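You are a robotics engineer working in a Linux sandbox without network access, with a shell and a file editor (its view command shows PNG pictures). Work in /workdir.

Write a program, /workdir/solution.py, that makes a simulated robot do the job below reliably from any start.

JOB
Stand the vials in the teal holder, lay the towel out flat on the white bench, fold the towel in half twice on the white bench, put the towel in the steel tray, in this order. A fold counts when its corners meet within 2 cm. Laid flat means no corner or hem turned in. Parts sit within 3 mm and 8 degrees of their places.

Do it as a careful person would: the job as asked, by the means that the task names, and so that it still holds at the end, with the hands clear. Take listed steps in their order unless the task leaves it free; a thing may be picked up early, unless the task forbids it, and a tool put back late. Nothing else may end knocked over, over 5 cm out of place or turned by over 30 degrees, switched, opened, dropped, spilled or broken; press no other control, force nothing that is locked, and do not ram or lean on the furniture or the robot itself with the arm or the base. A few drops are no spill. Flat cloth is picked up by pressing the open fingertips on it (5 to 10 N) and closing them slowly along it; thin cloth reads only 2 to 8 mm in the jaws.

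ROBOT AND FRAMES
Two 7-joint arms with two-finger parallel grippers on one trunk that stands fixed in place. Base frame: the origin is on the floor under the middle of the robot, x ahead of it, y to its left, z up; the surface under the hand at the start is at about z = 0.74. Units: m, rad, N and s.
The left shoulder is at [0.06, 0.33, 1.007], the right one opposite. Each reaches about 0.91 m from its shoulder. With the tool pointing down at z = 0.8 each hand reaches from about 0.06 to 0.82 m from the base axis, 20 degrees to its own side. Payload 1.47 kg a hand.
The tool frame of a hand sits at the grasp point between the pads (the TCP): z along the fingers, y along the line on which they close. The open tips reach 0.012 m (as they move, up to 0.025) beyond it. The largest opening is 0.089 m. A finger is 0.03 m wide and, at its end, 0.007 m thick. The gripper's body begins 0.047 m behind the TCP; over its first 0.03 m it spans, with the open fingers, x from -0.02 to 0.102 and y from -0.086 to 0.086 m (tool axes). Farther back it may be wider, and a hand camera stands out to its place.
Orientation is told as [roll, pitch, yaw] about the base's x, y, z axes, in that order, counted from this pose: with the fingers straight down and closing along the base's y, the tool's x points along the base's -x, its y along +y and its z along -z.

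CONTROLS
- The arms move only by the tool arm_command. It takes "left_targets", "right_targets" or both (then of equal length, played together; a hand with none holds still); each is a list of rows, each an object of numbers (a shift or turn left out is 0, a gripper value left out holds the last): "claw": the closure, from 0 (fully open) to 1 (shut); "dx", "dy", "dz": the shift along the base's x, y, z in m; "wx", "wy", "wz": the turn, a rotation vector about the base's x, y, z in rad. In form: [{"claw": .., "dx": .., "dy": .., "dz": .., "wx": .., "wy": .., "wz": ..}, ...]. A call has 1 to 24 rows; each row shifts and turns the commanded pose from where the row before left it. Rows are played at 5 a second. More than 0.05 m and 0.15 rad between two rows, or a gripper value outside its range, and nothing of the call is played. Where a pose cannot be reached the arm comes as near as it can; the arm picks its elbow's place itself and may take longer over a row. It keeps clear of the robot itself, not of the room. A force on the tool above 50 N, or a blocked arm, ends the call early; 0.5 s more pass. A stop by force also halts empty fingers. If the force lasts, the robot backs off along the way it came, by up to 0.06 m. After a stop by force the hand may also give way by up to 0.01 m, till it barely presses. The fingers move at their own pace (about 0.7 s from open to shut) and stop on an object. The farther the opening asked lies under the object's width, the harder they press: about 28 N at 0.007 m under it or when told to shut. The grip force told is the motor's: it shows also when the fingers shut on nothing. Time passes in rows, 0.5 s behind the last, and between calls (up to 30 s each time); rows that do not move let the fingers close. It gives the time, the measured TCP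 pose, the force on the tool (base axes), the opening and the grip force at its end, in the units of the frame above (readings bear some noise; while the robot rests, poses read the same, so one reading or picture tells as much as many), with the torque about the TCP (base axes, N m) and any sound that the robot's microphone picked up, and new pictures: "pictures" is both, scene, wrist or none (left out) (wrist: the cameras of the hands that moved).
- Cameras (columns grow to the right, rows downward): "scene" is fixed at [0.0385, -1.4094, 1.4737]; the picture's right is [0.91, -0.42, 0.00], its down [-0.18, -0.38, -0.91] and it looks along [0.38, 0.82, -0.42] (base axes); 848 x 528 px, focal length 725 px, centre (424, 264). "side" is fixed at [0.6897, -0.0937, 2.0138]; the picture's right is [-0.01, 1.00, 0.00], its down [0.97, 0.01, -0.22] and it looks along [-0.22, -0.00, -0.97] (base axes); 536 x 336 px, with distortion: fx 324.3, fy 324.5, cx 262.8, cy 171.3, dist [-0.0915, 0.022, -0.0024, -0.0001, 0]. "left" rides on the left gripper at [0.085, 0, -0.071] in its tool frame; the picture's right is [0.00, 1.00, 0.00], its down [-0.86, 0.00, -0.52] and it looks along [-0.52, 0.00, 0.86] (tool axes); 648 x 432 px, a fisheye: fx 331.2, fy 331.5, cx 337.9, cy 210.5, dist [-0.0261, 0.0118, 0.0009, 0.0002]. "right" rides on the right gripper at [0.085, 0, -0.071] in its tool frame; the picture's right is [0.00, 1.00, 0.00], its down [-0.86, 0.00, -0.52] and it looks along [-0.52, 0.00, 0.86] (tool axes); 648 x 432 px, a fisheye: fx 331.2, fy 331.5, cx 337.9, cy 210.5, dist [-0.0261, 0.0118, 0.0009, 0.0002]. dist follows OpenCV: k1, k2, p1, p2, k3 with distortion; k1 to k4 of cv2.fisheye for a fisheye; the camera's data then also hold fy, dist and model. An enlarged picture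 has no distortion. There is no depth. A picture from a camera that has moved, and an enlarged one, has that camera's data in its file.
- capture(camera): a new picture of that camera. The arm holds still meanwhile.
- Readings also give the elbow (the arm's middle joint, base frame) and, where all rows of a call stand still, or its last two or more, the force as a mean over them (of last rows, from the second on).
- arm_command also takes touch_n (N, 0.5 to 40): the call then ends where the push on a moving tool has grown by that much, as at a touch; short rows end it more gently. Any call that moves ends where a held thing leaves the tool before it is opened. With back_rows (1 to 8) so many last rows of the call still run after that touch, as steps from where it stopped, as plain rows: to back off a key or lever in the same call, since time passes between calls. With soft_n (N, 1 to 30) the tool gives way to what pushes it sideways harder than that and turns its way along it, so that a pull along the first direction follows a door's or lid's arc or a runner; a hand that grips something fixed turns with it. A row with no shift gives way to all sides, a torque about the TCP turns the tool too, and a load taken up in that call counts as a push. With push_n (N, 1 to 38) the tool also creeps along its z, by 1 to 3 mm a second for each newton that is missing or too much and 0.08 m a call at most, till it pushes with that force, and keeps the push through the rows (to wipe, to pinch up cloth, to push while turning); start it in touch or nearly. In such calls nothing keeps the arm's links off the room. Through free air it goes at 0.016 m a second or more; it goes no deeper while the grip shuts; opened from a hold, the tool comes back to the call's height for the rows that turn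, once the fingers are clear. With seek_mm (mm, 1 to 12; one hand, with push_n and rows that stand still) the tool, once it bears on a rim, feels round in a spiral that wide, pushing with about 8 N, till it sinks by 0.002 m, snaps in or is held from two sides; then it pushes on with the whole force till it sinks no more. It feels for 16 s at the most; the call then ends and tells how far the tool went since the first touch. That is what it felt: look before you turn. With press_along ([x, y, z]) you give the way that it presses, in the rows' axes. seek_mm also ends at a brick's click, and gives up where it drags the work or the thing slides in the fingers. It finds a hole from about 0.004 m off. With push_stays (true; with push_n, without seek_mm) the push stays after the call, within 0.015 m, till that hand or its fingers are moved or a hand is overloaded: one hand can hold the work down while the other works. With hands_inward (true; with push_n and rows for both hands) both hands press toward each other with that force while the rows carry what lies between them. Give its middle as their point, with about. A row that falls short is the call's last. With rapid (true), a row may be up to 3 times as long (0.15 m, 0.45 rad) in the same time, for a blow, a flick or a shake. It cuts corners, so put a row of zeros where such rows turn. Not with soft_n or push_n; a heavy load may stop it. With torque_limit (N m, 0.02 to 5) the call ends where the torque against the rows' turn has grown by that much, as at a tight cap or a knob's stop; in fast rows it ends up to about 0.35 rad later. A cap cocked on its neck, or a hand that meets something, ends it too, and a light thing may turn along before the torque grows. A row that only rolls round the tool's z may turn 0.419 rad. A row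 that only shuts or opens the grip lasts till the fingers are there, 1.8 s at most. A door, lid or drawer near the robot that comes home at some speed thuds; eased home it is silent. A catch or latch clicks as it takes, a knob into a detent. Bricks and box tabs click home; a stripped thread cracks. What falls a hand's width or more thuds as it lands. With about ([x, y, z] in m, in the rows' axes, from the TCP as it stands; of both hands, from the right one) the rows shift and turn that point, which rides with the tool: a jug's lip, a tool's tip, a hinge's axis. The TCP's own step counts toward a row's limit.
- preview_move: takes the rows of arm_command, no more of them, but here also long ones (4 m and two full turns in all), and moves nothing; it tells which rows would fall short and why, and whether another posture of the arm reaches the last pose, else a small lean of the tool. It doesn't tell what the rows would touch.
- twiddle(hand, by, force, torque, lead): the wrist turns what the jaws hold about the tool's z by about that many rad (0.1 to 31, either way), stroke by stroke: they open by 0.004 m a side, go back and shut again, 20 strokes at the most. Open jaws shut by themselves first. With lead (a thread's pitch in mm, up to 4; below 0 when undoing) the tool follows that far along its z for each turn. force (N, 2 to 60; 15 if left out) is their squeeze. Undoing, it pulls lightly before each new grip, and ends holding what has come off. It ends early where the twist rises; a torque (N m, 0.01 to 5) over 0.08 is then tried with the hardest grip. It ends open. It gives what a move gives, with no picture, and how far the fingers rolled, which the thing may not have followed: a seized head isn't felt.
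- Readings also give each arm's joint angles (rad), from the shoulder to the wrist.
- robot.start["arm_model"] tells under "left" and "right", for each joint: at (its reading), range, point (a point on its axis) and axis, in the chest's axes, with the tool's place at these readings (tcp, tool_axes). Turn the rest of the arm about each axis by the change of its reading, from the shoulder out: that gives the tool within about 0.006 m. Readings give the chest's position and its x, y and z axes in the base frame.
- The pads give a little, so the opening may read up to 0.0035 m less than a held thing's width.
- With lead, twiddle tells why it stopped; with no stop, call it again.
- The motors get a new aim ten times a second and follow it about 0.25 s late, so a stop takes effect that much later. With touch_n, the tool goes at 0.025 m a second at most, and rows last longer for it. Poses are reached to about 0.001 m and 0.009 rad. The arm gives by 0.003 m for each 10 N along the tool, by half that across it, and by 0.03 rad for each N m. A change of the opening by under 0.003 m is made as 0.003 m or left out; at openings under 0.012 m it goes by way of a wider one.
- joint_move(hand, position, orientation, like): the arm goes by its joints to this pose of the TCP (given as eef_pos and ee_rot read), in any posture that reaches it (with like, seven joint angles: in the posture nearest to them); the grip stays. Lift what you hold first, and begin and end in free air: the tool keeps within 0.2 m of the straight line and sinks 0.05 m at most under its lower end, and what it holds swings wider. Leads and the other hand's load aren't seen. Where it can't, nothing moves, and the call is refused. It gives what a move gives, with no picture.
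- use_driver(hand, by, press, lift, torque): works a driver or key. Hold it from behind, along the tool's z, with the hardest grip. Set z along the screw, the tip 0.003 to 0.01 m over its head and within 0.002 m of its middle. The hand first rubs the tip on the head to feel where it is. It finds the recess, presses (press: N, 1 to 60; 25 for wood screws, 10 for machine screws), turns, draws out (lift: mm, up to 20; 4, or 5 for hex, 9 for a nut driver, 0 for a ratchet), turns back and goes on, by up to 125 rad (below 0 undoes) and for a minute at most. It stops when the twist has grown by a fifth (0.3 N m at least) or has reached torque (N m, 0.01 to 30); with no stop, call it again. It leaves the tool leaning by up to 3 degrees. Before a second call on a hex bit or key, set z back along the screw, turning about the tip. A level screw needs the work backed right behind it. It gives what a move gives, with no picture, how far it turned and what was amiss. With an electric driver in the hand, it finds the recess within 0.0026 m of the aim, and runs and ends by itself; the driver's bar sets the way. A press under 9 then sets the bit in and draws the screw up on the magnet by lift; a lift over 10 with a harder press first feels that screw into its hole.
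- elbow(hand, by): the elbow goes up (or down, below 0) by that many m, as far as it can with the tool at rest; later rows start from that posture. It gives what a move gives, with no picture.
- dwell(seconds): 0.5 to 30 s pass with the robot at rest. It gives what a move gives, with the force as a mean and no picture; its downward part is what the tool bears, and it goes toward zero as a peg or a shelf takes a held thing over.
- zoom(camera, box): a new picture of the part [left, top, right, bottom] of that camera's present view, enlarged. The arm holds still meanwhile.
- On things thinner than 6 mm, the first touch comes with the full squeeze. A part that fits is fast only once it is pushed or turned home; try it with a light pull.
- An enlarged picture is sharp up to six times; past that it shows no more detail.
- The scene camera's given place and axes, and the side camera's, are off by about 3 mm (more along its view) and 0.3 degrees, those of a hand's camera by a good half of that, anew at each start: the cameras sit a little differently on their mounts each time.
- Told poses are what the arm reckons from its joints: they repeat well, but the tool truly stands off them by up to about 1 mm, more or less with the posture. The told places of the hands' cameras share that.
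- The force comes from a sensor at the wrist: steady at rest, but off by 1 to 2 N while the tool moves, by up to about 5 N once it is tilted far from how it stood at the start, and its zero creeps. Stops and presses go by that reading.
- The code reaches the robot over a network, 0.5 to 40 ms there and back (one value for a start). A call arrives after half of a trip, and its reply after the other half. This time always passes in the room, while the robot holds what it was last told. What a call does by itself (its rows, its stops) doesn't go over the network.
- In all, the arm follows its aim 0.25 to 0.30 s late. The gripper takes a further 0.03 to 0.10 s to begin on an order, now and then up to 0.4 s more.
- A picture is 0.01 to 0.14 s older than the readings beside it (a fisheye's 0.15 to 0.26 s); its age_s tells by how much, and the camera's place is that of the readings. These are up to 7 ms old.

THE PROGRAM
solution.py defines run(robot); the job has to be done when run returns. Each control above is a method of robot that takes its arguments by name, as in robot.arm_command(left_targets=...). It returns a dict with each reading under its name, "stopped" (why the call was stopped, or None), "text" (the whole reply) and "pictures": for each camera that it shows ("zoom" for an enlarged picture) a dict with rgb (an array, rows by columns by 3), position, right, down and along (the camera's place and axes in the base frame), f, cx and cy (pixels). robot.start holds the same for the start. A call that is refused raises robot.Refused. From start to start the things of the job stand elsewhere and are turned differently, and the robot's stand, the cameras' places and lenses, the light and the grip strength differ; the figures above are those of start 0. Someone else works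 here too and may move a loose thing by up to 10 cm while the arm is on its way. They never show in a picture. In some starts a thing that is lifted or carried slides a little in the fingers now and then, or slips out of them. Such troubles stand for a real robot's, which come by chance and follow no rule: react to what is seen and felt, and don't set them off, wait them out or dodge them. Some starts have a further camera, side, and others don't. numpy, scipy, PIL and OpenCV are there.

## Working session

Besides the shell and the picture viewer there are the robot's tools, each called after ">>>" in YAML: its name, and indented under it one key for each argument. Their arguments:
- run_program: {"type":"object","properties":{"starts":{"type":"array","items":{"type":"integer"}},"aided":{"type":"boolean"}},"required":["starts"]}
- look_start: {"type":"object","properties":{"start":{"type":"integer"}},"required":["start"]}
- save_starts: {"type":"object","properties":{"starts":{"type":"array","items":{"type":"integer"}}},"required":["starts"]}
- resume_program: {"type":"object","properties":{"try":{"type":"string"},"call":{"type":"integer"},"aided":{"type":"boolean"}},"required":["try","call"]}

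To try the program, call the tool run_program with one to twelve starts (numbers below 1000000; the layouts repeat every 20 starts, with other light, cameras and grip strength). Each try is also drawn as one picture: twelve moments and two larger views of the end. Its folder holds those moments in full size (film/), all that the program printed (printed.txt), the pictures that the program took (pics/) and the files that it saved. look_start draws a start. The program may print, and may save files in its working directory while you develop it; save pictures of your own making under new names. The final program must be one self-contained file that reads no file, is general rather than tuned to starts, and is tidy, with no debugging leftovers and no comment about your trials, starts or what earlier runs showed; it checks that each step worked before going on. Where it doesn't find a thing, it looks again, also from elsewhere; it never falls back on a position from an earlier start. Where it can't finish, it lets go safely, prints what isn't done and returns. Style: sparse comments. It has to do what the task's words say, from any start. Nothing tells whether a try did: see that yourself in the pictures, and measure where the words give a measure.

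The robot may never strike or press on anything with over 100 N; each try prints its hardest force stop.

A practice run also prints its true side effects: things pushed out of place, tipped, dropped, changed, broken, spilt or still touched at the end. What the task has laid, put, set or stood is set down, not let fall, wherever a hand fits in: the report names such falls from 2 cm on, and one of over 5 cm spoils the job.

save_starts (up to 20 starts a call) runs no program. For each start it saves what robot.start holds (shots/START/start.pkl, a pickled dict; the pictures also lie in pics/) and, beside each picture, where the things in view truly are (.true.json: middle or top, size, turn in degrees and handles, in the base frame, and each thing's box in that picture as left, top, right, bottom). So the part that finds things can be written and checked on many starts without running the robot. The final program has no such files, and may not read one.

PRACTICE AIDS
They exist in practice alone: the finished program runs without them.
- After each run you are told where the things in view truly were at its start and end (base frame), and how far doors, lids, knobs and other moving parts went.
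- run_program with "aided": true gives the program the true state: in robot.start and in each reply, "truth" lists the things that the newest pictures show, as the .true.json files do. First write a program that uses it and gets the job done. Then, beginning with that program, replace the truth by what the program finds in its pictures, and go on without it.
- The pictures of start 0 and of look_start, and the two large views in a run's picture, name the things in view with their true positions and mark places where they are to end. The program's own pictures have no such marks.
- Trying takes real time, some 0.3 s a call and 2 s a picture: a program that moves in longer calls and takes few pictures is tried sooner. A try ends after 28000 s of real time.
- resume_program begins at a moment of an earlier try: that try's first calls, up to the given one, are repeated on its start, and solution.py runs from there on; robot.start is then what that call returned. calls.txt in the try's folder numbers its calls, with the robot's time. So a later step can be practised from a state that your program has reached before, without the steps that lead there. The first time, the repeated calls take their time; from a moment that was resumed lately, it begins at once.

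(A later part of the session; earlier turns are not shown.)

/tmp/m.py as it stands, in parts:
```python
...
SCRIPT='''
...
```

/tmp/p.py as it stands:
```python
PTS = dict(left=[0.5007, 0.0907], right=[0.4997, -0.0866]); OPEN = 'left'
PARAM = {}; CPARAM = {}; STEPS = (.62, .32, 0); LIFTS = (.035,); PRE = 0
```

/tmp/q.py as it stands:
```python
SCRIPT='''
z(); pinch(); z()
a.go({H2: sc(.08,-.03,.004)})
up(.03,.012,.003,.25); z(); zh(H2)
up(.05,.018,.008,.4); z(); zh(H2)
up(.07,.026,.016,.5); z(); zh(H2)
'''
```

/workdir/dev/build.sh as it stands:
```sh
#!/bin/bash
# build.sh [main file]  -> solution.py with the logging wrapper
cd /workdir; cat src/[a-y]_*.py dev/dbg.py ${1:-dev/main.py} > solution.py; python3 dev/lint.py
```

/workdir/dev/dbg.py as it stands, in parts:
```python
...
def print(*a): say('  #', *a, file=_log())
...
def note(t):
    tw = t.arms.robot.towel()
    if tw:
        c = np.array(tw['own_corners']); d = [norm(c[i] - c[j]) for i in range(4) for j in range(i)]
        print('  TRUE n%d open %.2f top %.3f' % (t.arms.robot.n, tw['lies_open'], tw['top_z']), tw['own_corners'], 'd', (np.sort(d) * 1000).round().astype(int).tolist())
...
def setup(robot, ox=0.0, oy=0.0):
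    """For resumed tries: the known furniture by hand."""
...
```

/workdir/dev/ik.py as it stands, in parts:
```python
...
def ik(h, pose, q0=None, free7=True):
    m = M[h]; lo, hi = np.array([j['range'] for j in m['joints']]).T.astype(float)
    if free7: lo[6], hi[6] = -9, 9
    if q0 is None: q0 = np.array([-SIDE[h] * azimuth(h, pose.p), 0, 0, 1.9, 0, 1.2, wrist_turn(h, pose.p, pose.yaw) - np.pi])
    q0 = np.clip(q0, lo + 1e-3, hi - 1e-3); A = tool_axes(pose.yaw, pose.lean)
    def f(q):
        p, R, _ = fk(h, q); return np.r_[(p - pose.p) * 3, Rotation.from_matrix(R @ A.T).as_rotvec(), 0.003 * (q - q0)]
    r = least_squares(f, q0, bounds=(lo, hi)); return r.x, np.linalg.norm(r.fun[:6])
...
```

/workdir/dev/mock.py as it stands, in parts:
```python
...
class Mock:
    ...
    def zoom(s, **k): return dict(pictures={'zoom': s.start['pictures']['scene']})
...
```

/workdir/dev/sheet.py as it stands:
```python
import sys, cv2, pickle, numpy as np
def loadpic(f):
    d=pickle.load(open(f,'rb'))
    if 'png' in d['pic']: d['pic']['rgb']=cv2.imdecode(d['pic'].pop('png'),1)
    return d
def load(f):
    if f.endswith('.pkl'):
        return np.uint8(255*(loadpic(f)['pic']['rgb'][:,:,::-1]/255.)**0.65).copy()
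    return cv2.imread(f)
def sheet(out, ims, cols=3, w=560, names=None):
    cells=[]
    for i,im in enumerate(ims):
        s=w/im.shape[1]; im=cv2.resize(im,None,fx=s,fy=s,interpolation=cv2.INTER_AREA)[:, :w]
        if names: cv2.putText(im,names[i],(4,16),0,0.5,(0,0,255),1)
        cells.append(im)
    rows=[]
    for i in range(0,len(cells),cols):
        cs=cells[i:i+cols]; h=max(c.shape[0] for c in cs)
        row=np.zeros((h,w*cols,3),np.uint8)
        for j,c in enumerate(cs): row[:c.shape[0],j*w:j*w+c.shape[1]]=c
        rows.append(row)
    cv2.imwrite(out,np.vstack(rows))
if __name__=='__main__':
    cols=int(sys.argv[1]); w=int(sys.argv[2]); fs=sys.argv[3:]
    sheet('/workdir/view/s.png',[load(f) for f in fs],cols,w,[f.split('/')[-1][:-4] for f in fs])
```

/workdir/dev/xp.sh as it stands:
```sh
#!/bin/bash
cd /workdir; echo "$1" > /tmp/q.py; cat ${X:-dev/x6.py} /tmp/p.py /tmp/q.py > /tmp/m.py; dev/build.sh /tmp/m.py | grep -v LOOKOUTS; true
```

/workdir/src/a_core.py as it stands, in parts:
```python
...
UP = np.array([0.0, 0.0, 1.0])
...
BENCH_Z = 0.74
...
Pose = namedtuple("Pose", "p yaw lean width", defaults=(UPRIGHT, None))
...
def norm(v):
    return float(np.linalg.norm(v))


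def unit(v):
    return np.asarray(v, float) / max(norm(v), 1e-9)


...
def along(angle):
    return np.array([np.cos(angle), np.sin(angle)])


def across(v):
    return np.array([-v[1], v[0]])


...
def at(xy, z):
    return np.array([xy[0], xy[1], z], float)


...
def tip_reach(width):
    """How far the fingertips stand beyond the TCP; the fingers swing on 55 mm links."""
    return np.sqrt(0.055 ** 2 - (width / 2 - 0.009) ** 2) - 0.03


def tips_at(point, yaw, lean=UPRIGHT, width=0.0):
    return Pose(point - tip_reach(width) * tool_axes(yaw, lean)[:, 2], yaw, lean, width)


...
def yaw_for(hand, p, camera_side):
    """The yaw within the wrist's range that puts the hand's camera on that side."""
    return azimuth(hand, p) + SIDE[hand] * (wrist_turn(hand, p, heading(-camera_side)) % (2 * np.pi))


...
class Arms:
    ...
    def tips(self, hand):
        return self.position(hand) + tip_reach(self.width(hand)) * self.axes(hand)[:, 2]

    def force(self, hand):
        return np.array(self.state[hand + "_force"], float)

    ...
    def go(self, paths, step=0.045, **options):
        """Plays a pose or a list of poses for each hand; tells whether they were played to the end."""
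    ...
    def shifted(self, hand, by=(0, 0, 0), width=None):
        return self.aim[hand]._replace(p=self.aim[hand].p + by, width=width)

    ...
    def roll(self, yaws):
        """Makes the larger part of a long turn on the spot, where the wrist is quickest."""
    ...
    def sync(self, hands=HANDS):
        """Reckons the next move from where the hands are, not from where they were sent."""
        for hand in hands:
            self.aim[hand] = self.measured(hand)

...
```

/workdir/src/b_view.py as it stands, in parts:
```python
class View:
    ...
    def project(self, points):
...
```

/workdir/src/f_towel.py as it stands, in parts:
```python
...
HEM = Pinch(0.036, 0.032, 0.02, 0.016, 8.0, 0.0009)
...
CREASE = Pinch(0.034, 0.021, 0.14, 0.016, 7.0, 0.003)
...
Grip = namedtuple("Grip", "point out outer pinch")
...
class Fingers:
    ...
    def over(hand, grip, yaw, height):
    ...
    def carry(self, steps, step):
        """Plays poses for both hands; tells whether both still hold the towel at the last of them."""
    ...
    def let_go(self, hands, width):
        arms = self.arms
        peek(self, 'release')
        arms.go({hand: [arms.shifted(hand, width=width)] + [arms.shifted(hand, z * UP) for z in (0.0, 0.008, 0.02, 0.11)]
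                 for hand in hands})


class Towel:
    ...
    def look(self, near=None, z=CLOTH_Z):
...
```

View /workdir/view/s.png

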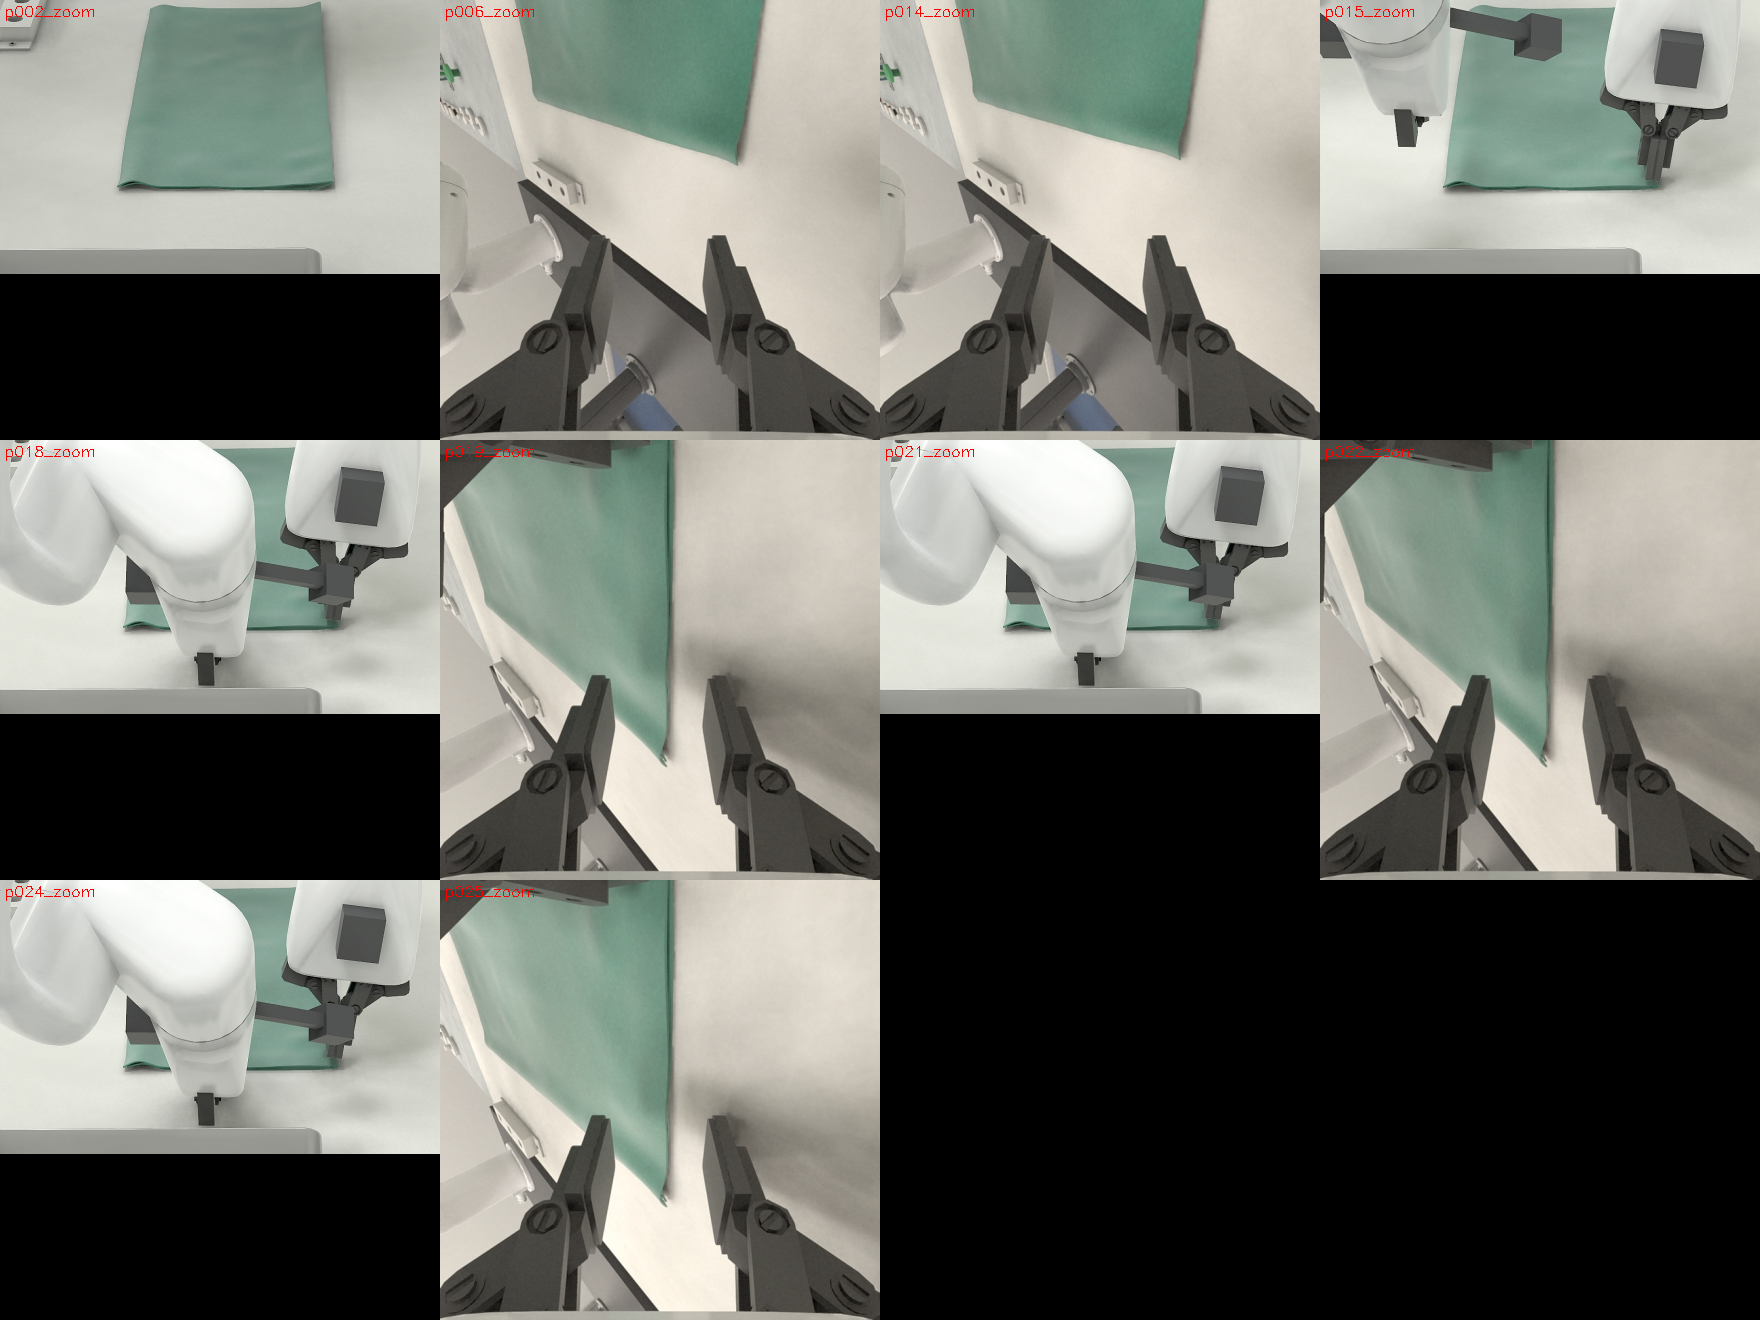

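```bash
cd /workdir
for s in 320 321 327 339 324 335; do echo $s $(grep -B3 "== fold_again" runs/045_start$s/log.txt | grep -o "quad.*" | head -1) $(grep -B3 "== fold_again" runs/045_start$s/log.txt | grep -o "top .*" | tail -1); done
cat > /tmp/k.py <<'E'
exec(open('/workdir/dev/ik.py').read().split("if __name__")[0])
for x in (0.32, 0.39, 0.45):
    for phi in (0, 0.2, .35):
        out = []
        for y in (-0.01, 0.09):
            p = at((x, y), .76); yaw = yaw_for('left', p, -across(along(phi))); q = None
            for l in np.linspace(0, .82, 7): q, e = ik('left', tips_at(p, yaw, l * along(phi)), q)
            out.append((q.round(1).tolist(), round(e, 3)))
        print(x, phi, *out)
E
python3 /tmp/k.py
```

```text
320 quad [[0.693, 0.086], [0.33, 0.084], [0.33, -0.09], [0.691, -0.088]] top 0.750 [[0.332, 0.084, 0.744], [0.33, 0.08, 0.745], [0.686, 0.082, 0.741], [0.691, 0.085, 0.742]] d [5, 6, 354, 356, 359, 361]
321 quad [[0.671, 0.089], [0.316, 0.084], [0.322, -0.092], [0.678, -0.088]] top 0.752 [[0.325, 0.08, 0.743], [0.319, 0.08, 0.741], [0.677, 0.082, 0.741], [0.678, 0.085, 0.744]] d [4, 6, 352, 353, 358, 359]
327 quad [[0.317, -0.091], [0.672, -0.09], [0.672, 0.087], [0.309, 0.086]] top 0.750 [[0.317, 0.082, 0.741], [0.315, 0.08, 0.741], [0.671, 0.083, 0.741], [0.675, 0.084, 0.742]] d [3, 4, 354, 356, 358, 360]
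339 quad [[0.728, 0.107], [0.368, 0.107], [0.365, -0.071], [0.725, -0.068]] top 0.751 [[0.368, 0.103, 0.743], [0.367, 0.101, 0.741], [0.722, 0.101, 0.741], [0.727, 0.105, 0.741]] d [3, 6, 354, 355, 359, 360]
324 quad [[0.325, -0.103], [0.68, -0.103], [0.677, 0.074], [0.315, 0.07]] top 0.751 [[0.677, -0.1, 0.741], [0.674, -0.097, 0.741], [0.318, -0.099, 0.741], [0.319, -0.1, 0.742]] d [2, 4, 355, 356, 358, 359]
335 quad [[0.363, -0.085], [0.721, -0.085], [0.722, 0.092], [0.363, 0.089]] top 0.753 [[0.723, -0.084, 0.742], [0.719, -0.082, 0.741], [0.362, -0.081, 0.741], [0.365, -0.083, 0.741]] d [4, 5, 354, 357, 358, 361]
0.32 0 ([1.4, 0.2, -0.2, 2.5, -1.5, 0.7, 1.0], np.float64(0.0)) ([0.8, 0.0, 0.3, 2.8, -1.8, 0.7, 1.2], np.float64(0.0))
0.32 0.2 ([1.4, 0.3, -0.2, 2.4, -1.3, 0.8, 1.0], np.float64(0.0)) ([0.9, 0.1, 0.3, 2.7, -1.5, 0.8, 1.1], np.float64(0.0))
0.32 0.35 ([1.4, 0.3, -0.1, 2.3, -1.1, 0.9, 1.0], np.float64(0.0)) ([1.0, 0.1, 0.2, 2.7, -1.3, 0.9, 1.1], np.float64(0.0))
0.39 0 ([1.5, 0.3, -0.4, 2.4, -1.6, 0.6, 1.0], np.float64(0.0)) ([0.9, 0.1, -0.1, 2.7, -1.9, 0.6, 1.1], np.float64(0.0))
0.39 0.2 ([1.5, 0.4, -0.4, 2.4, -1.3, 0.7, 0.9], np.float64(0.0)) ([1.0, 0.2, -0.1, 2.6, -1.6, 0.7, 1.1], np.float64(0.0))
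0.39 0.35 ([1.4, 0.4, -0.3, 2.3, -1.1, 0.8, 0.9], np.float64(0.0)) ([1.0, 0.2, -0.1, 2.6, -1.4, 0.8, 1.0], np.float64(0.0))
0.45 0 ([2.1, 0.9, -1.2, 2.4, -0.9, -0.1, 0.5], np.float64(0.0)) ([1.1, 0.2, -0.4, 2.5, -2.1, 0.5, 1.1], np.float64(0.0))
0.45 0.2 ([1.6, 0.5, -0.6, 2.3, -1.3, 0.5, 0.8], np.float64(0.0)) ([1.1, 0.3, -0.3, 2.5, -1.7, 0.6, 1.0], np.float64(0.0))
0.45 0.35 ([1.5, 0.5, -0.5, 2.2, -1.1, 0.6, 0.8], np.float64(0.0)) ([1.1, 0.3, -0.3, 2.4, -1.5, 0.7, 1.0], np.float64(0.0))
```

```bash
cd /workdir && cat > dev/x8.py <<'E'

def scoop_pose(hand, xy, height, way, camera, tilt, width):
    """The lower fingertip's lowest edge at xy, that high."""
    yaw, lean = yaw_for(hand, xy, camera), tilt * way
    upper = at(np.cos(tilt) * way, np.sin(tilt))
    return tips_at(at(xy, BENCH_Z + height) + (width / 2 + 0.007) * upper, yaw, lean, width)

def run(robot):
    global PEEK
    r, a, b, t = setup(robot); f = t.fingers; PEEK = ('lying',)
    K1, C1, K2, C2 = map(np.array, QUAD)
    way, closed = unit(K2 - K1), unit(K1 - C1); H1, H2 = 'right', 'left'
    scene = a.look('scene')
    def z(p=None, R=0.11):
        p = at((K1 + C1) / 2, .78) if p is None else np.array(p)
        u = scene.project(p); k = R * scene.focal[0] / norm(p - scene.origin)
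        a.zoom('scene', [u[0] - 1.2 * k, u[1] - .75 * k, u[0] + 1.2 * k, u[1] + .75 * k]); note(t)
    def zh(h): a.zoom(h, [338 - 200, 255 - 120, 338 + 200, 255 + 130])
    grip = Grip(K1, -way, closed, HEM._replace(**PARAM)); yaw1 = yaw_for(H1, K1, closed); P = K1 + grip.pinch.bite * way - grip.pinch.inset * closed
    def sc(d, depth, h=.001, tilt=.8, w=.04): return scoop_pose(H2, C1 + d * closed + depth * way, h, way, closed, tilt, w)
    def press(n):
        for _ in range(5):
            ex = a.force(H1)[2] - n
            if abs(ex) < 1.5: break
            a.go({H1: a.shifted(H1, ex * 0.0005 * UP)})
    def pinch():
        s = sc(-.03, -.03, .12)
        a.go({H2: Pose(at(C1 - .1 * closed, 1.0), a.aim[H2].yaw), H1: f.over(H1, grip, yaw1, .14)}); a.roll({H2: s.yaw})
        a.go({H2: s})
        a.go({H1: [f.over(H1, grip, yaw1, k) for k in (.05, .02, .009, .004, -.0007)]}); press(grip.pinch.press)
        w0 = grip.pinch.width
        a.go({H1: [a.shifted(H1, at((w0 - k) / 2 * way, tip_reach(k) - tip_reach(w0)), k) for k in np.linspace(w0, .012, 7)[1:]]}); zh(H1)
        a.go({H1: a.shifted(H1, at(.005 * way, 0), 0.)}); a.sync()
    def up(h, inward, forward, pitch, tilt=0.):
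        a.go({H1: tips_at(at(P - inward * closed + forward * way, BENCH_Z + h), yaw1, -pitch * way - tilt * closed)}, step=.01)
    exec(SCRIPT, dict(globals(), **locals()))
E
echo "QUAD=([.33,-.09],[.33,.084],[.691,-.088],[.693,.086]); PARAM={}" > /tmp/p.py
X=dev/x8.py dev/xp.sh "SCRIPT='''
pinch(); z()
up(.03,.006,.0,.2,.1); z()
up(.05,.014,.003,.3,.25); a.go({H2: sc(.07,-.03,.004)}); z(); zh(H2); zh(H1)
up(.07,.022,.011,.4,.35); z(); zh(H2); zh(H1)
a.go({H2: sc(.1,-.015,.002)}); zh(H2); zh(H1); z()
'''"
```

```text
(no output)
```

>>> resume_program:
  try: "045_start320"
  call: 108
  aided: true

```text
start 320: the program ran to its end; ended at 215 s after 26 calls; force stops 0; side effects: ac towel is still touched; picture: runs/051_start320/film.png
truly, at the start (base frame, m): spore vial middle [0.261, 0.24, 0.774], turned -90.0 degrees; spore vial middle [0.261, 0.195, 0.774], turned -90.0 degrees; spore vial middle [0.261, 0.15, 0.774], turned -90.0 degrees; towel middle [0.473, 0.19, 0.761], its own corners [[0.473, 0.168, 0.741], [0.423, 0.067, 0.75], [0.546, 0.221, 0.741], [0.496, 0.336, 0.741]], 24% lying open; white bench top [0.543, -0.105, 0.74], turned -90.0 degrees; tray top [0.427, -0.415, 0.744], turned -90.0 degrees; steel tray middle [0.409, -0.415, 0.76], turned -90.0 degrees
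truly, at the end (base frame, m): spore vial middle [0.283, -0.37, 0.774], turned -79.0 degrees; spore vial middle [0.284, -0.416, 0.774], turned -90.0 degrees; spore vial middle [0.284, -0.46, 0.774], turned -91.0 degrees; towel middle [0.511, -0.001, 0.751], its own corners [[0.335, 0.054, 0.745], [0.33, 0.07, 0.748], [0.684, 0.08, 0.741], [0.689, 0.083, 0.742]], 47% lying open; white bench top [0.543, -0.105, 0.74], turned -90.0 degrees; tray top [0.427, -0.415, 0.744], turned -90.0 degrees; steel tray middle [0.409, -0.415, 0.76], turned -90.0 degrees
```

```bash
cd /workdir && cat > dev/xv.sh <<'E'
#!/bin/bash
cd /workdir; d=$(ls -d runs/* | tail -1); sed 's/{.*}//; s/ r\[[^]]*\]//g; s/ j7 [-0-9.]*//g; s/arm_command [0-9]*s t=[0-9.]* //; s/ n[0-9]* \[/ [/g; s/0\.\([0-9][0-9][0-9]\?\)/.\1/g' $d/log.txt | grep -E "${1:-L \[|R \[|TRUE|rror|#}" | cut -c1-${W:-170} | awk '{k=$0; sub(/^[0-9]+ [a-z]+ [0-9]+s/,"",k); if(k!=p) print; p=k}'; python3 dev/sheet.py 4 400 $(ls $d/p*zoom.pkl | head -20)
E
dev/xv.sh
```

```text
2 L [.3297,.1839,1.0003] F[0.3,-0.4,0.2] w.0148 g0 R [.3426,-.0741,.9047] F[0.0,0.1,-0.4] w.0357 g0 
3 L [.33,.1837,.9998] F[-0.2,0.1,0.2] w.0148 g0 
4 L [.3018,.1131,.8965] F[-0.1,-0.2,0.8] w.0397 g0 
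5 R [.344,-.0735,.7658] F[-0.3,-0.3,4.6] w.0360 g1 
6 R [.3445,-.0732,.7653] F[0.3,-0.8,6.3] w.0360 g0 
7 R [.3448,-.0733,.7652] F[0.5,-1.1,8.9] w.0365 g0 
8 R [.3565,-.072,.7667] F[-2.3,0.4,11.5] w.0128 g4 
10 R [.3614,-.0717,.7669] F[-2.3,1.0,11.9] w.0104 g26 
  #   TRUE n11 open .49 top .758 [[.331, .08, .744], [.329, .077, .745], [.684, .08, .741], [.689, .083, .742]] d [4, 6, 353, 355, 358, 360]
12 R [.3665,-.0721,.7919] F[0.4,0.5,-0.5] w.0104 g26 
  #   TRUE n13 open .50 top .784 [[.33, .078, .745], [.329, .075, .746], [.684, .08, .741], [.689, .083, .742]] d [3, 6, 354, 355, 359, 360]
14 R [.3711,-.0675,.8108] F[0.2,1.2,-0.3] w.0104 g26 
15 L [.3015,.0143,.7799] F[-0.2,0.1,0.5] w.0397 g0 
  #   TRUE n16 open .49 top .806 [[.331, .076, .75], [.33, .074, .75], [.684, .08, .741], [.689, .083, .742]] d [2, 6, 353, 354, 358, 359]
19 R [.3818,-.0612,.8296] F[0.7,0.9,-0.4] w.0104 g26 
  #   TRUE n20 open .48 top .828 [[.334, .056, .745], [.33, .072, .748], [.684, .08, .741], [.689, .083, .742]] d [6, 17, 351, 354, 356, 359]
23 L [.3168,-.0159,.7778] F[0.0,0.1,0.0] w.0397 g0 
  #   TRUE n26 open .47 top .828 [[.335, .054, .745], [.33, .07, .748], [.684, .08, .741], [.689, .083, .742]] d [6, 17, 350, 354, 355, 359]
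```

View /workdir/view/s.png

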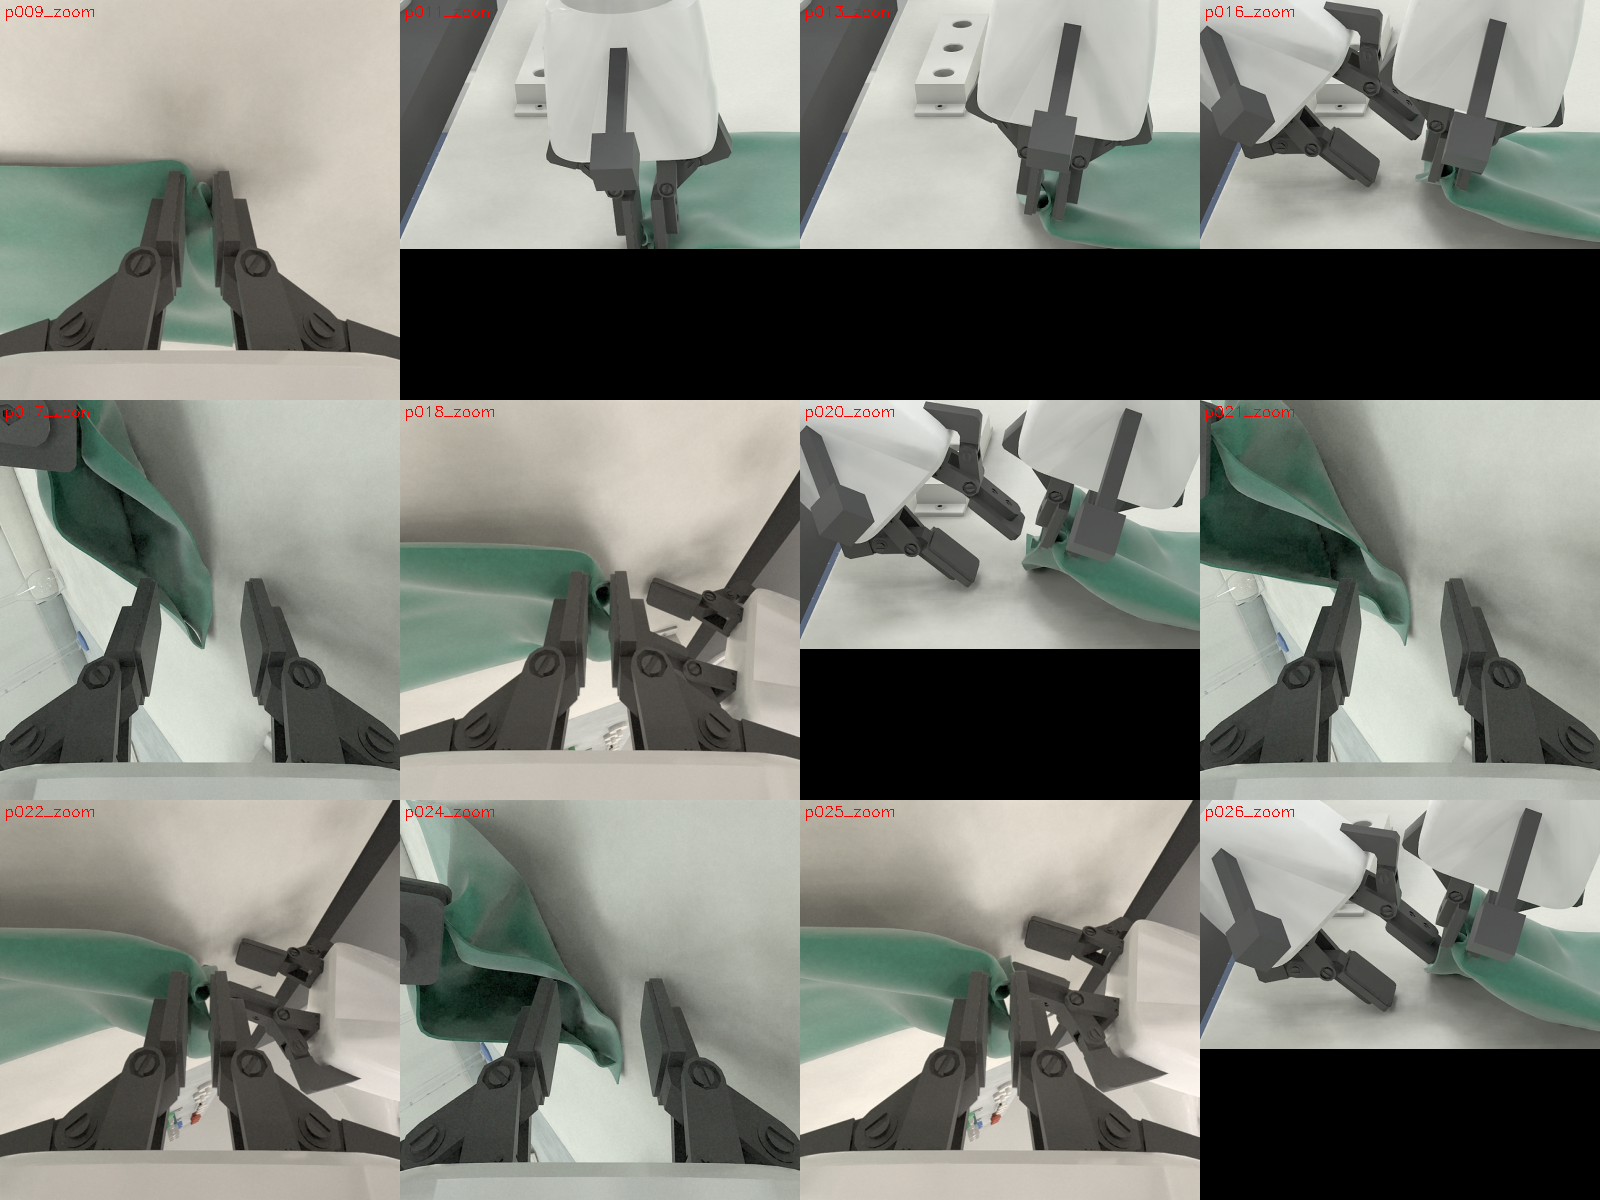

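```bash
cd /workdir
sed -n 100,108p runs/045_start320/calls.txt; grep -E "^10[3-5] " runs/045_start320/log.txt | cut -c1-260
cat > dev/x9.py <<'E'

def scoop_pose(xy, height, yaw, lean, width):
    """The lower fingertip's lowest edge at xy, that high."""
    upper = at(np.cos(norm(lean)) * unit(lean), np.sin(norm(lean)))
    return tips_at(at(xy, BENCH_Z + height) + (width / 2 + 0.007) * upper, yaw, lean, width)

def run(robot):
    global PEEK
    r, a, b, t = setup(robot); f = t.fingers; PEEK = ('lying',)
    K1, C1, K2, C2 = map(np.array, QUAD)
    way, closed = unit(K2 - K1), unit(K1 - C1); H1, H2 = 'right', 'left'
    scene = a.look('scene')
    def z(p=None, R=0.11):
        p = at((K1 + C1) / 2, .77) if p is None else np.array(p)
        u = scene.project(p); k = R * scene.focal[0] / norm(p - scene.origin)
        a.zoom('scene', [u[0] - 1.2 * k, u[1] - .75 * k, u[0] + 1.2 * k, u[1] + .75 * k]); note(t)
    def zh(h): a.zoom(h, [338 - 200, 255 - 120, 338 + 200, 255 + 130]); note(t)
    P, yaw1, yaw2 = a.tips(H1)[:2], a.aim[H1].yaw, yaw_for(H2, C1, closed)
    def sc(d, depth, h=.001, w=.05, tilt=.8): return scoop_pose(C1 + d * closed + depth * way, h, yaw2, tilt * way, w)
    def come():
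        f.let_go([H2], .018)
        a.go({H2: Pose(at(C1 + .1 * way - .05 * closed, 1.0), a.aim[H2].yaw)}); a.roll({H2: yaw2})
    def up(h, inward, forward, roll, tilt):
        a.go({H1: tips_at(at(P - inward * closed + forward * way, BENCH_Z + h), yaw1 - roll, -tilt * closed)}, step=.01)
    def flip(peak=.11, bite=.02, back=.3, tilt=.7, part=(0, 1), n=9):
        A1, A2 = P, C1 + .016 * closed + .023 * way
        B1, B2 = K2 - .015 * closed - .014 * way, C2 + .016 * closed - bite * way
        steps = []
        for s in np.linspace(*part, n)[1:]:
            u, hz = (1 - np.cos(np.pi * s)) / 2, BENCH_Z + .01 + peak * np.sin(np.pi * s)
            steps.append({H1: tips_at(at(A1 + u * (B1 - A1), max(hz, .78 * (s < .3))), yaw1 - np.pi * min(1, 1.1 * s), -tilt * closed),
                          H2: tips_at(at(A2 + u * (B2 - A2), hz), yaw2, np.interp(s, (0, .6), (.8, -back)) * way)})
        print('carry', f.carry(steps, .02))
    exec(SCRIPT, dict(globals(), **locals()))
E
X=dev/x9.py dev/xp.sh "SCRIPT='''
come(); up(.045,.006,.006,.25,.7)
a.go({H2: [sc(.02,-.03,.12), sc(.1,-.03,.03), sc(.115,-.03,.002)]}); z(); zh(H2)
a.go({H2: sc(.115,.018)}, step=.01); z(); zh(H2)
a.go({H2: sc(.065,.018)}, step=.01); zh(H2)
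a.go({H2: sc(.016,.018)}, step=.01); zh(H2); z()
a.go({H2: [sc(.016,.018,w=k) for k in (.04,.03,.02,.012,0)]}); zh(H2)
flip(part=(0,.5),n=5); z([.5,0,.8],.2); zh(H2)
flip(part=(.5,1),n=5); z([.6,0,.77],.13); zh(H2)
a.go({H1: [a.shifted(H1,width=.014), a.shifted(H1), a.shifted(H1, at(.02*closed,.01)), a.shifted(H1, at(.03*closed,.1))], H2: [a.shifted(H2,width=.03), a.shifted(H2), a.shifted(H2, at(.01*way,.01)), a.shifted(H2, at(.01*way,.1))]}, step=.02)
a.go({H1: a.aim[H1]._replace(yaw=yaw1-1.5)})
t.look(np.array([.6,0])); z([.6,0,.75],.11)
'''"
```

```text
100 180.3 s arm_command
101 181.1 s arm_command
102 181.1 s zoom
103 186.7 s arm_command
104 188.5 s arm_command
105 190.6 s arm_command
106 194.2 s arm_command
107 194.2 s capture
108 194.3 s capture
103 arm_command 28s t=186.7 L n24 [0.6717,-0.0378,0.8323] r[-0.16,0.18,3.13] F[-0.2,0.1,0.1] w0.0029 g6 j7 0.90 R n24 [0.3447,-0.0427,0.831] r[-0.27,-0.0,-3.14] F[0.5,0.6,-0.5] w0.0029 g6 j7 0.30 
104 arm_command 11s t=188.5 L n6 [0.6685,-0.0821,0.7705] r[-0.22,0.33,3.11] F[-0.9,0.6,0.5] w0.0029 g6 j7 1.06 R n6 [0.3443,-0.0898,0.7689] r[-0.43,-0.0,-3.13] F[1.0,0.5,-0.2] w0.0029 g6 j7 -0.50 
105 arm_command 7s t=190.6 L n6 [0.6682,-0.082,0.8793] r[-0.22,0.33,3.1] F[0.3,0.1,0.5] w0.0177 g0 j7 0.96 R n6 [0.3435,-0.0902,0.8785] r[-0.43,-0.0,-3.13] F[0.3,0.2,-0.6] w0.0177 g0 j7 -0.02 
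```

>>> resume_program:
  try: "045_start320"
  call: 104
  aided: true

```text
start 320: the program ran to its end; ended at 226 s after 33 calls; force stops 0; side effects: none; picture: runs/052_start320/film.png
truly, at the start (base frame, m): spore vial middle [0.261, 0.24, 0.774], turned -90.0 degrees; spore vial middle [0.261, 0.195, 0.774], turned -90.0 degrees; spore vial middle [0.261, 0.15, 0.774], turned -90.0 degrees; towel middle [0.473, 0.19, 0.761], its own corners [[0.473, 0.168, 0.741], [0.423, 0.067, 0.75], [0.546, 0.221, 0.741], [0.496, 0.336, 0.741]], 24% lying open; white bench top [0.543, -0.105, 0.74], turned -90.0 degrees; tray top [0.427, -0.415, 0.744], turned -90.0 degrees; steel tray middle [0.409, -0.415, 0.76], turned -90.0 degrees
truly, at the end (base frame, m): spore vial middle [0.283, -0.37, 0.774], turned -79.0 degrees; spore vial middle [0.284, -0.416, 0.774], turned -90.0 degrees; spore vial middle [0.284, -0.46, 0.774], turned -91.0 degrees; towel middle [0.568, 0.022, 0.746], its own corners [[0.689, 0.107, 0.747], [0.419, 0.145, 0.741], [0.688, 0.074, 0.741], [0.691, 0.078, 0.741]], 37% lying open; white bench top [0.543, -0.105, 0.74], turned -90.0 degrees; tray top [0.427, -0.415, 0.744], turned -90.0 degrees; measuring flask middle [0.809, 0.295, 0.845], turned -80.0 degrees
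```

```bash
cd /workdir && cat dev/sheet.py; dev/xv.sh
```

```text
import sys, cv2, pickle, numpy as np
def loadpic(f):
    d=pickle.load(open(f,'rb'))
    if 'png' in d['pic']: d['pic']['rgb']=cv2.imdecode(d['pic'].pop('png'),1)
    return d
def load(f):
    if f.endswith('.pkl'):
        return np.uint8(255*(loadpic(f)['pic']['rgb'][:,:,::-1]/255.)**0.65).copy()
    return cv2.imread(f)
def sheet(out, ims, cols=3, w=560, names=None):
    cells=[]
    for i,im in enumerate(ims):
        s=w/im.shape[1]; im=cv2.resize(im,None,fx=s,fy=s,interpolation=cv2.INTER_AREA)[:, :w]
        if names: cv2.putText(im,names[i],(4,16),0,0.5,(0,0,255),1)
        cells.append(im)
    rows=[]
    for i in range(0,len(cells),cols):
        cs=cells[i:i+cols]; h=max(c.shape[0] for c in cs)
        row=np.zeros((h,w*cols,3),np.uint8)
        for j,c in enumerate(cs): row[:c.shape[0],j*w:j*w+c.shape[1]]=c
        rows.append(row)
    cv2.imwrite(out,np.vstack(rows))
if __name__=='__main__':
    cols=int(sys.argv[1]); w=int(sys.argv[2]); fs=sys.argv[3:]
    sheet('/workdir/view/s.png',[load(f) for f in fs],cols,w,[f.split('/')[-1][:-4] for f in fs])
2 L [.668,-.0822,.8794] F[0.3,0.1,0.1] w.0177 g0 
3 L [.4302,.135,1.0003] F[-0.4,0.4,0.1] w.0177 g0 
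4 L [.4304,.1346,1.0003] F[0.1,0.0,0.2] w.0177 g0 
5 R [.3505,-.0894,.8032] F[0.3,0.9,-0.7] w.0029 g6 
6 L [.3061,-.0317,.7801] F[-0.4,-0.1,0.6] w.0496 g0 
  #   TRUE n7 open .50 top .796 [[.329, .077, .744], [.327, .074, .745], [.683, .082, .741], [.687, .085, .742]] d [4, 5, 354, 356, 358, 360]
  #   TRUE n8 open .50 top .796 [[.329, .077, .744], [.327, .074, .745], [.683, .082, .741], [.687, .085, .742]] d [4, 5, 354, 356, 358, 360]
9 L [.3539,-.0311,.7798] F[-0.2,0.1,0.6] w.0496 g0 
  #   TRUE n10 open .49 top .796 [[.329, .073, .742], [.328, .069, .744], [.683, .082, .741], [.687, .085, .742]] d [5, 5, 354, 355, 358, 359]
  #   TRUE n11 open .49 top .796 [[.329, .073, .742], [.328, .069, .744], [.683, .082, .741], [.687, .085, .742]] d [5, 5, 354, 355, 358, 359]
12 L [.3532,.0162,.7804] F[-0.9,-4.6,2.2] w.0496 g0 
  #   TRUE n13 open .50 top .795 [[.333, .082, .742], [.331, .077, .745], [.683, .082, .741], [.688, .085, .742]] d [6, 6, 350, 352, 355, 357]
14 L [.3539,.0681,.7795] F[-0.4,-0.2,1.2] w.0496 g0  !! stopped in row 5 (right hand): the held thing left the tool; the commanded pose is now the measured one
  #   TRUE n15 open .50 top .761 [[.341, .111, .749], [.341, .111, .747], [.687, .074, .741], [.692, .077, .742]] d [2, 6, 348, 348, 353, 353]
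  #   TRUE n16 open .50 top .761 [[.341, .112, .749], [.341, .112, .747], [.687, .074, .741], [.693, .077, .742]] d [2, 7, 348, 348, 354, 354]
17 L [.3359,.068,.7641] F[0.1,-0.1,2.2] w.0020 g28 
  #   TRUE n18 open .50 top .761 [[.338, .112, .755], [.337, .111, .745], [.688, .074, .741], [.691, .077, .741]] d [4, 10, 352, 353, 355, 356]
19 L [.5153,.0695,.8839] F[0.2,0.3,0.2] w.0020 g27 R [.5105,-.0925,.8792] F[0.2,0.7,-0.5] w.0003 g0 
  # carry False
  #   TRUE n20 open .43 top .880 [[.503, .109, .876], [.336, .11, .746], [.688, .074, .741], [.69, .078, .741]] d [4, 212, 232, 233, 354, 355]
  #   TRUE n21 open .43 top .880 [[.503, .109, .876], [.336, .11, .746], [.688, .074, .741], [.69, .078, .741]] d [4, 212, 232, 233, 354, 355]
22 L [.6568,.0705,.8258] F[0.0,-0.1,0.1] w.0020 g28 R [.6648,-.0898,.8121] F[0.8,0.7,-0.4] w.0003 g0  !! left hand out of reach,approached as far as the arm can: row 10 (
  # carry False
  #   TRUE n23 open .36 top .822 [[.645, .112, .82], [.419, .145, .741], [.688, .074, .741], [.691, .077, .741]] d [4, 98, 98, 242, 278, 280]
  #   TRUE n24 open .36 top .822 [[.645, .111, .82], [.419, .145, .741], [.688, .074, .741], [.691, .077, .741]] d [4, 97, 98, 242, 278, 280]
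25 L [.6569,.0716,.8276] F[0.2,0.0,0.3] w.0299 g0 R [.6637,-.0988,.8163] F[0.4,0.7,-0.7] w.0136 g0  !! left hand out of reach,approached as far as the arm can: row 3 (row
26 R [.6642,-.0993,.8171] F[0.3,0.8,-0.7] w.0136 g0 
27 L [.6558,.0725,.8479] F[0.2,-0.1,0.2] w.0299 g0 R [.6642,-.0994,.86] F[0.4,0.8,-0.2] w.0136 g0  !! left hand out of reach,approached as far as the arm can: row 1 (row 
28 L [.592,.1515,1.1398] F[0.2,-0.1,0.3] w.0159 g0 R [.5912,-.1529,1.14] F[0.1,0.5,-0.6] w.0165 g0 
29 L [.5909,.1525,1.1408] F[0.1,0.1,0.2] w.0159 g0 
30 L [.5909,.1525,1.1407] F[0.2,0.1,0.1] w.0159 g0 R [.5912,-.1529,1.14] F[-0.2,0.6,-0.2] w.0165 g0 
  # cloth share .359 whole 1 ragged .028 sides [.262 .209 .311 .163] missing [.05  .018 .004 .022] quad [[.423, -.032], [.672, -.114], [.695, .094], [.386, .127]]
  #   TRUE n32 open .37 top .774 [[.689, .107, .747], [.419, .145, .741], [.688, .074, .741], [.691, .078, .741]] d [5, 30, 34, 273, 278, 280]
  #   TRUE n33 open .37 top .774 [[.689, .107, .747], [.419, .145, .741], [.688, .074, .741], [.691, .078, .741]] d [5, 30, 34, 273, 278, 280]
```

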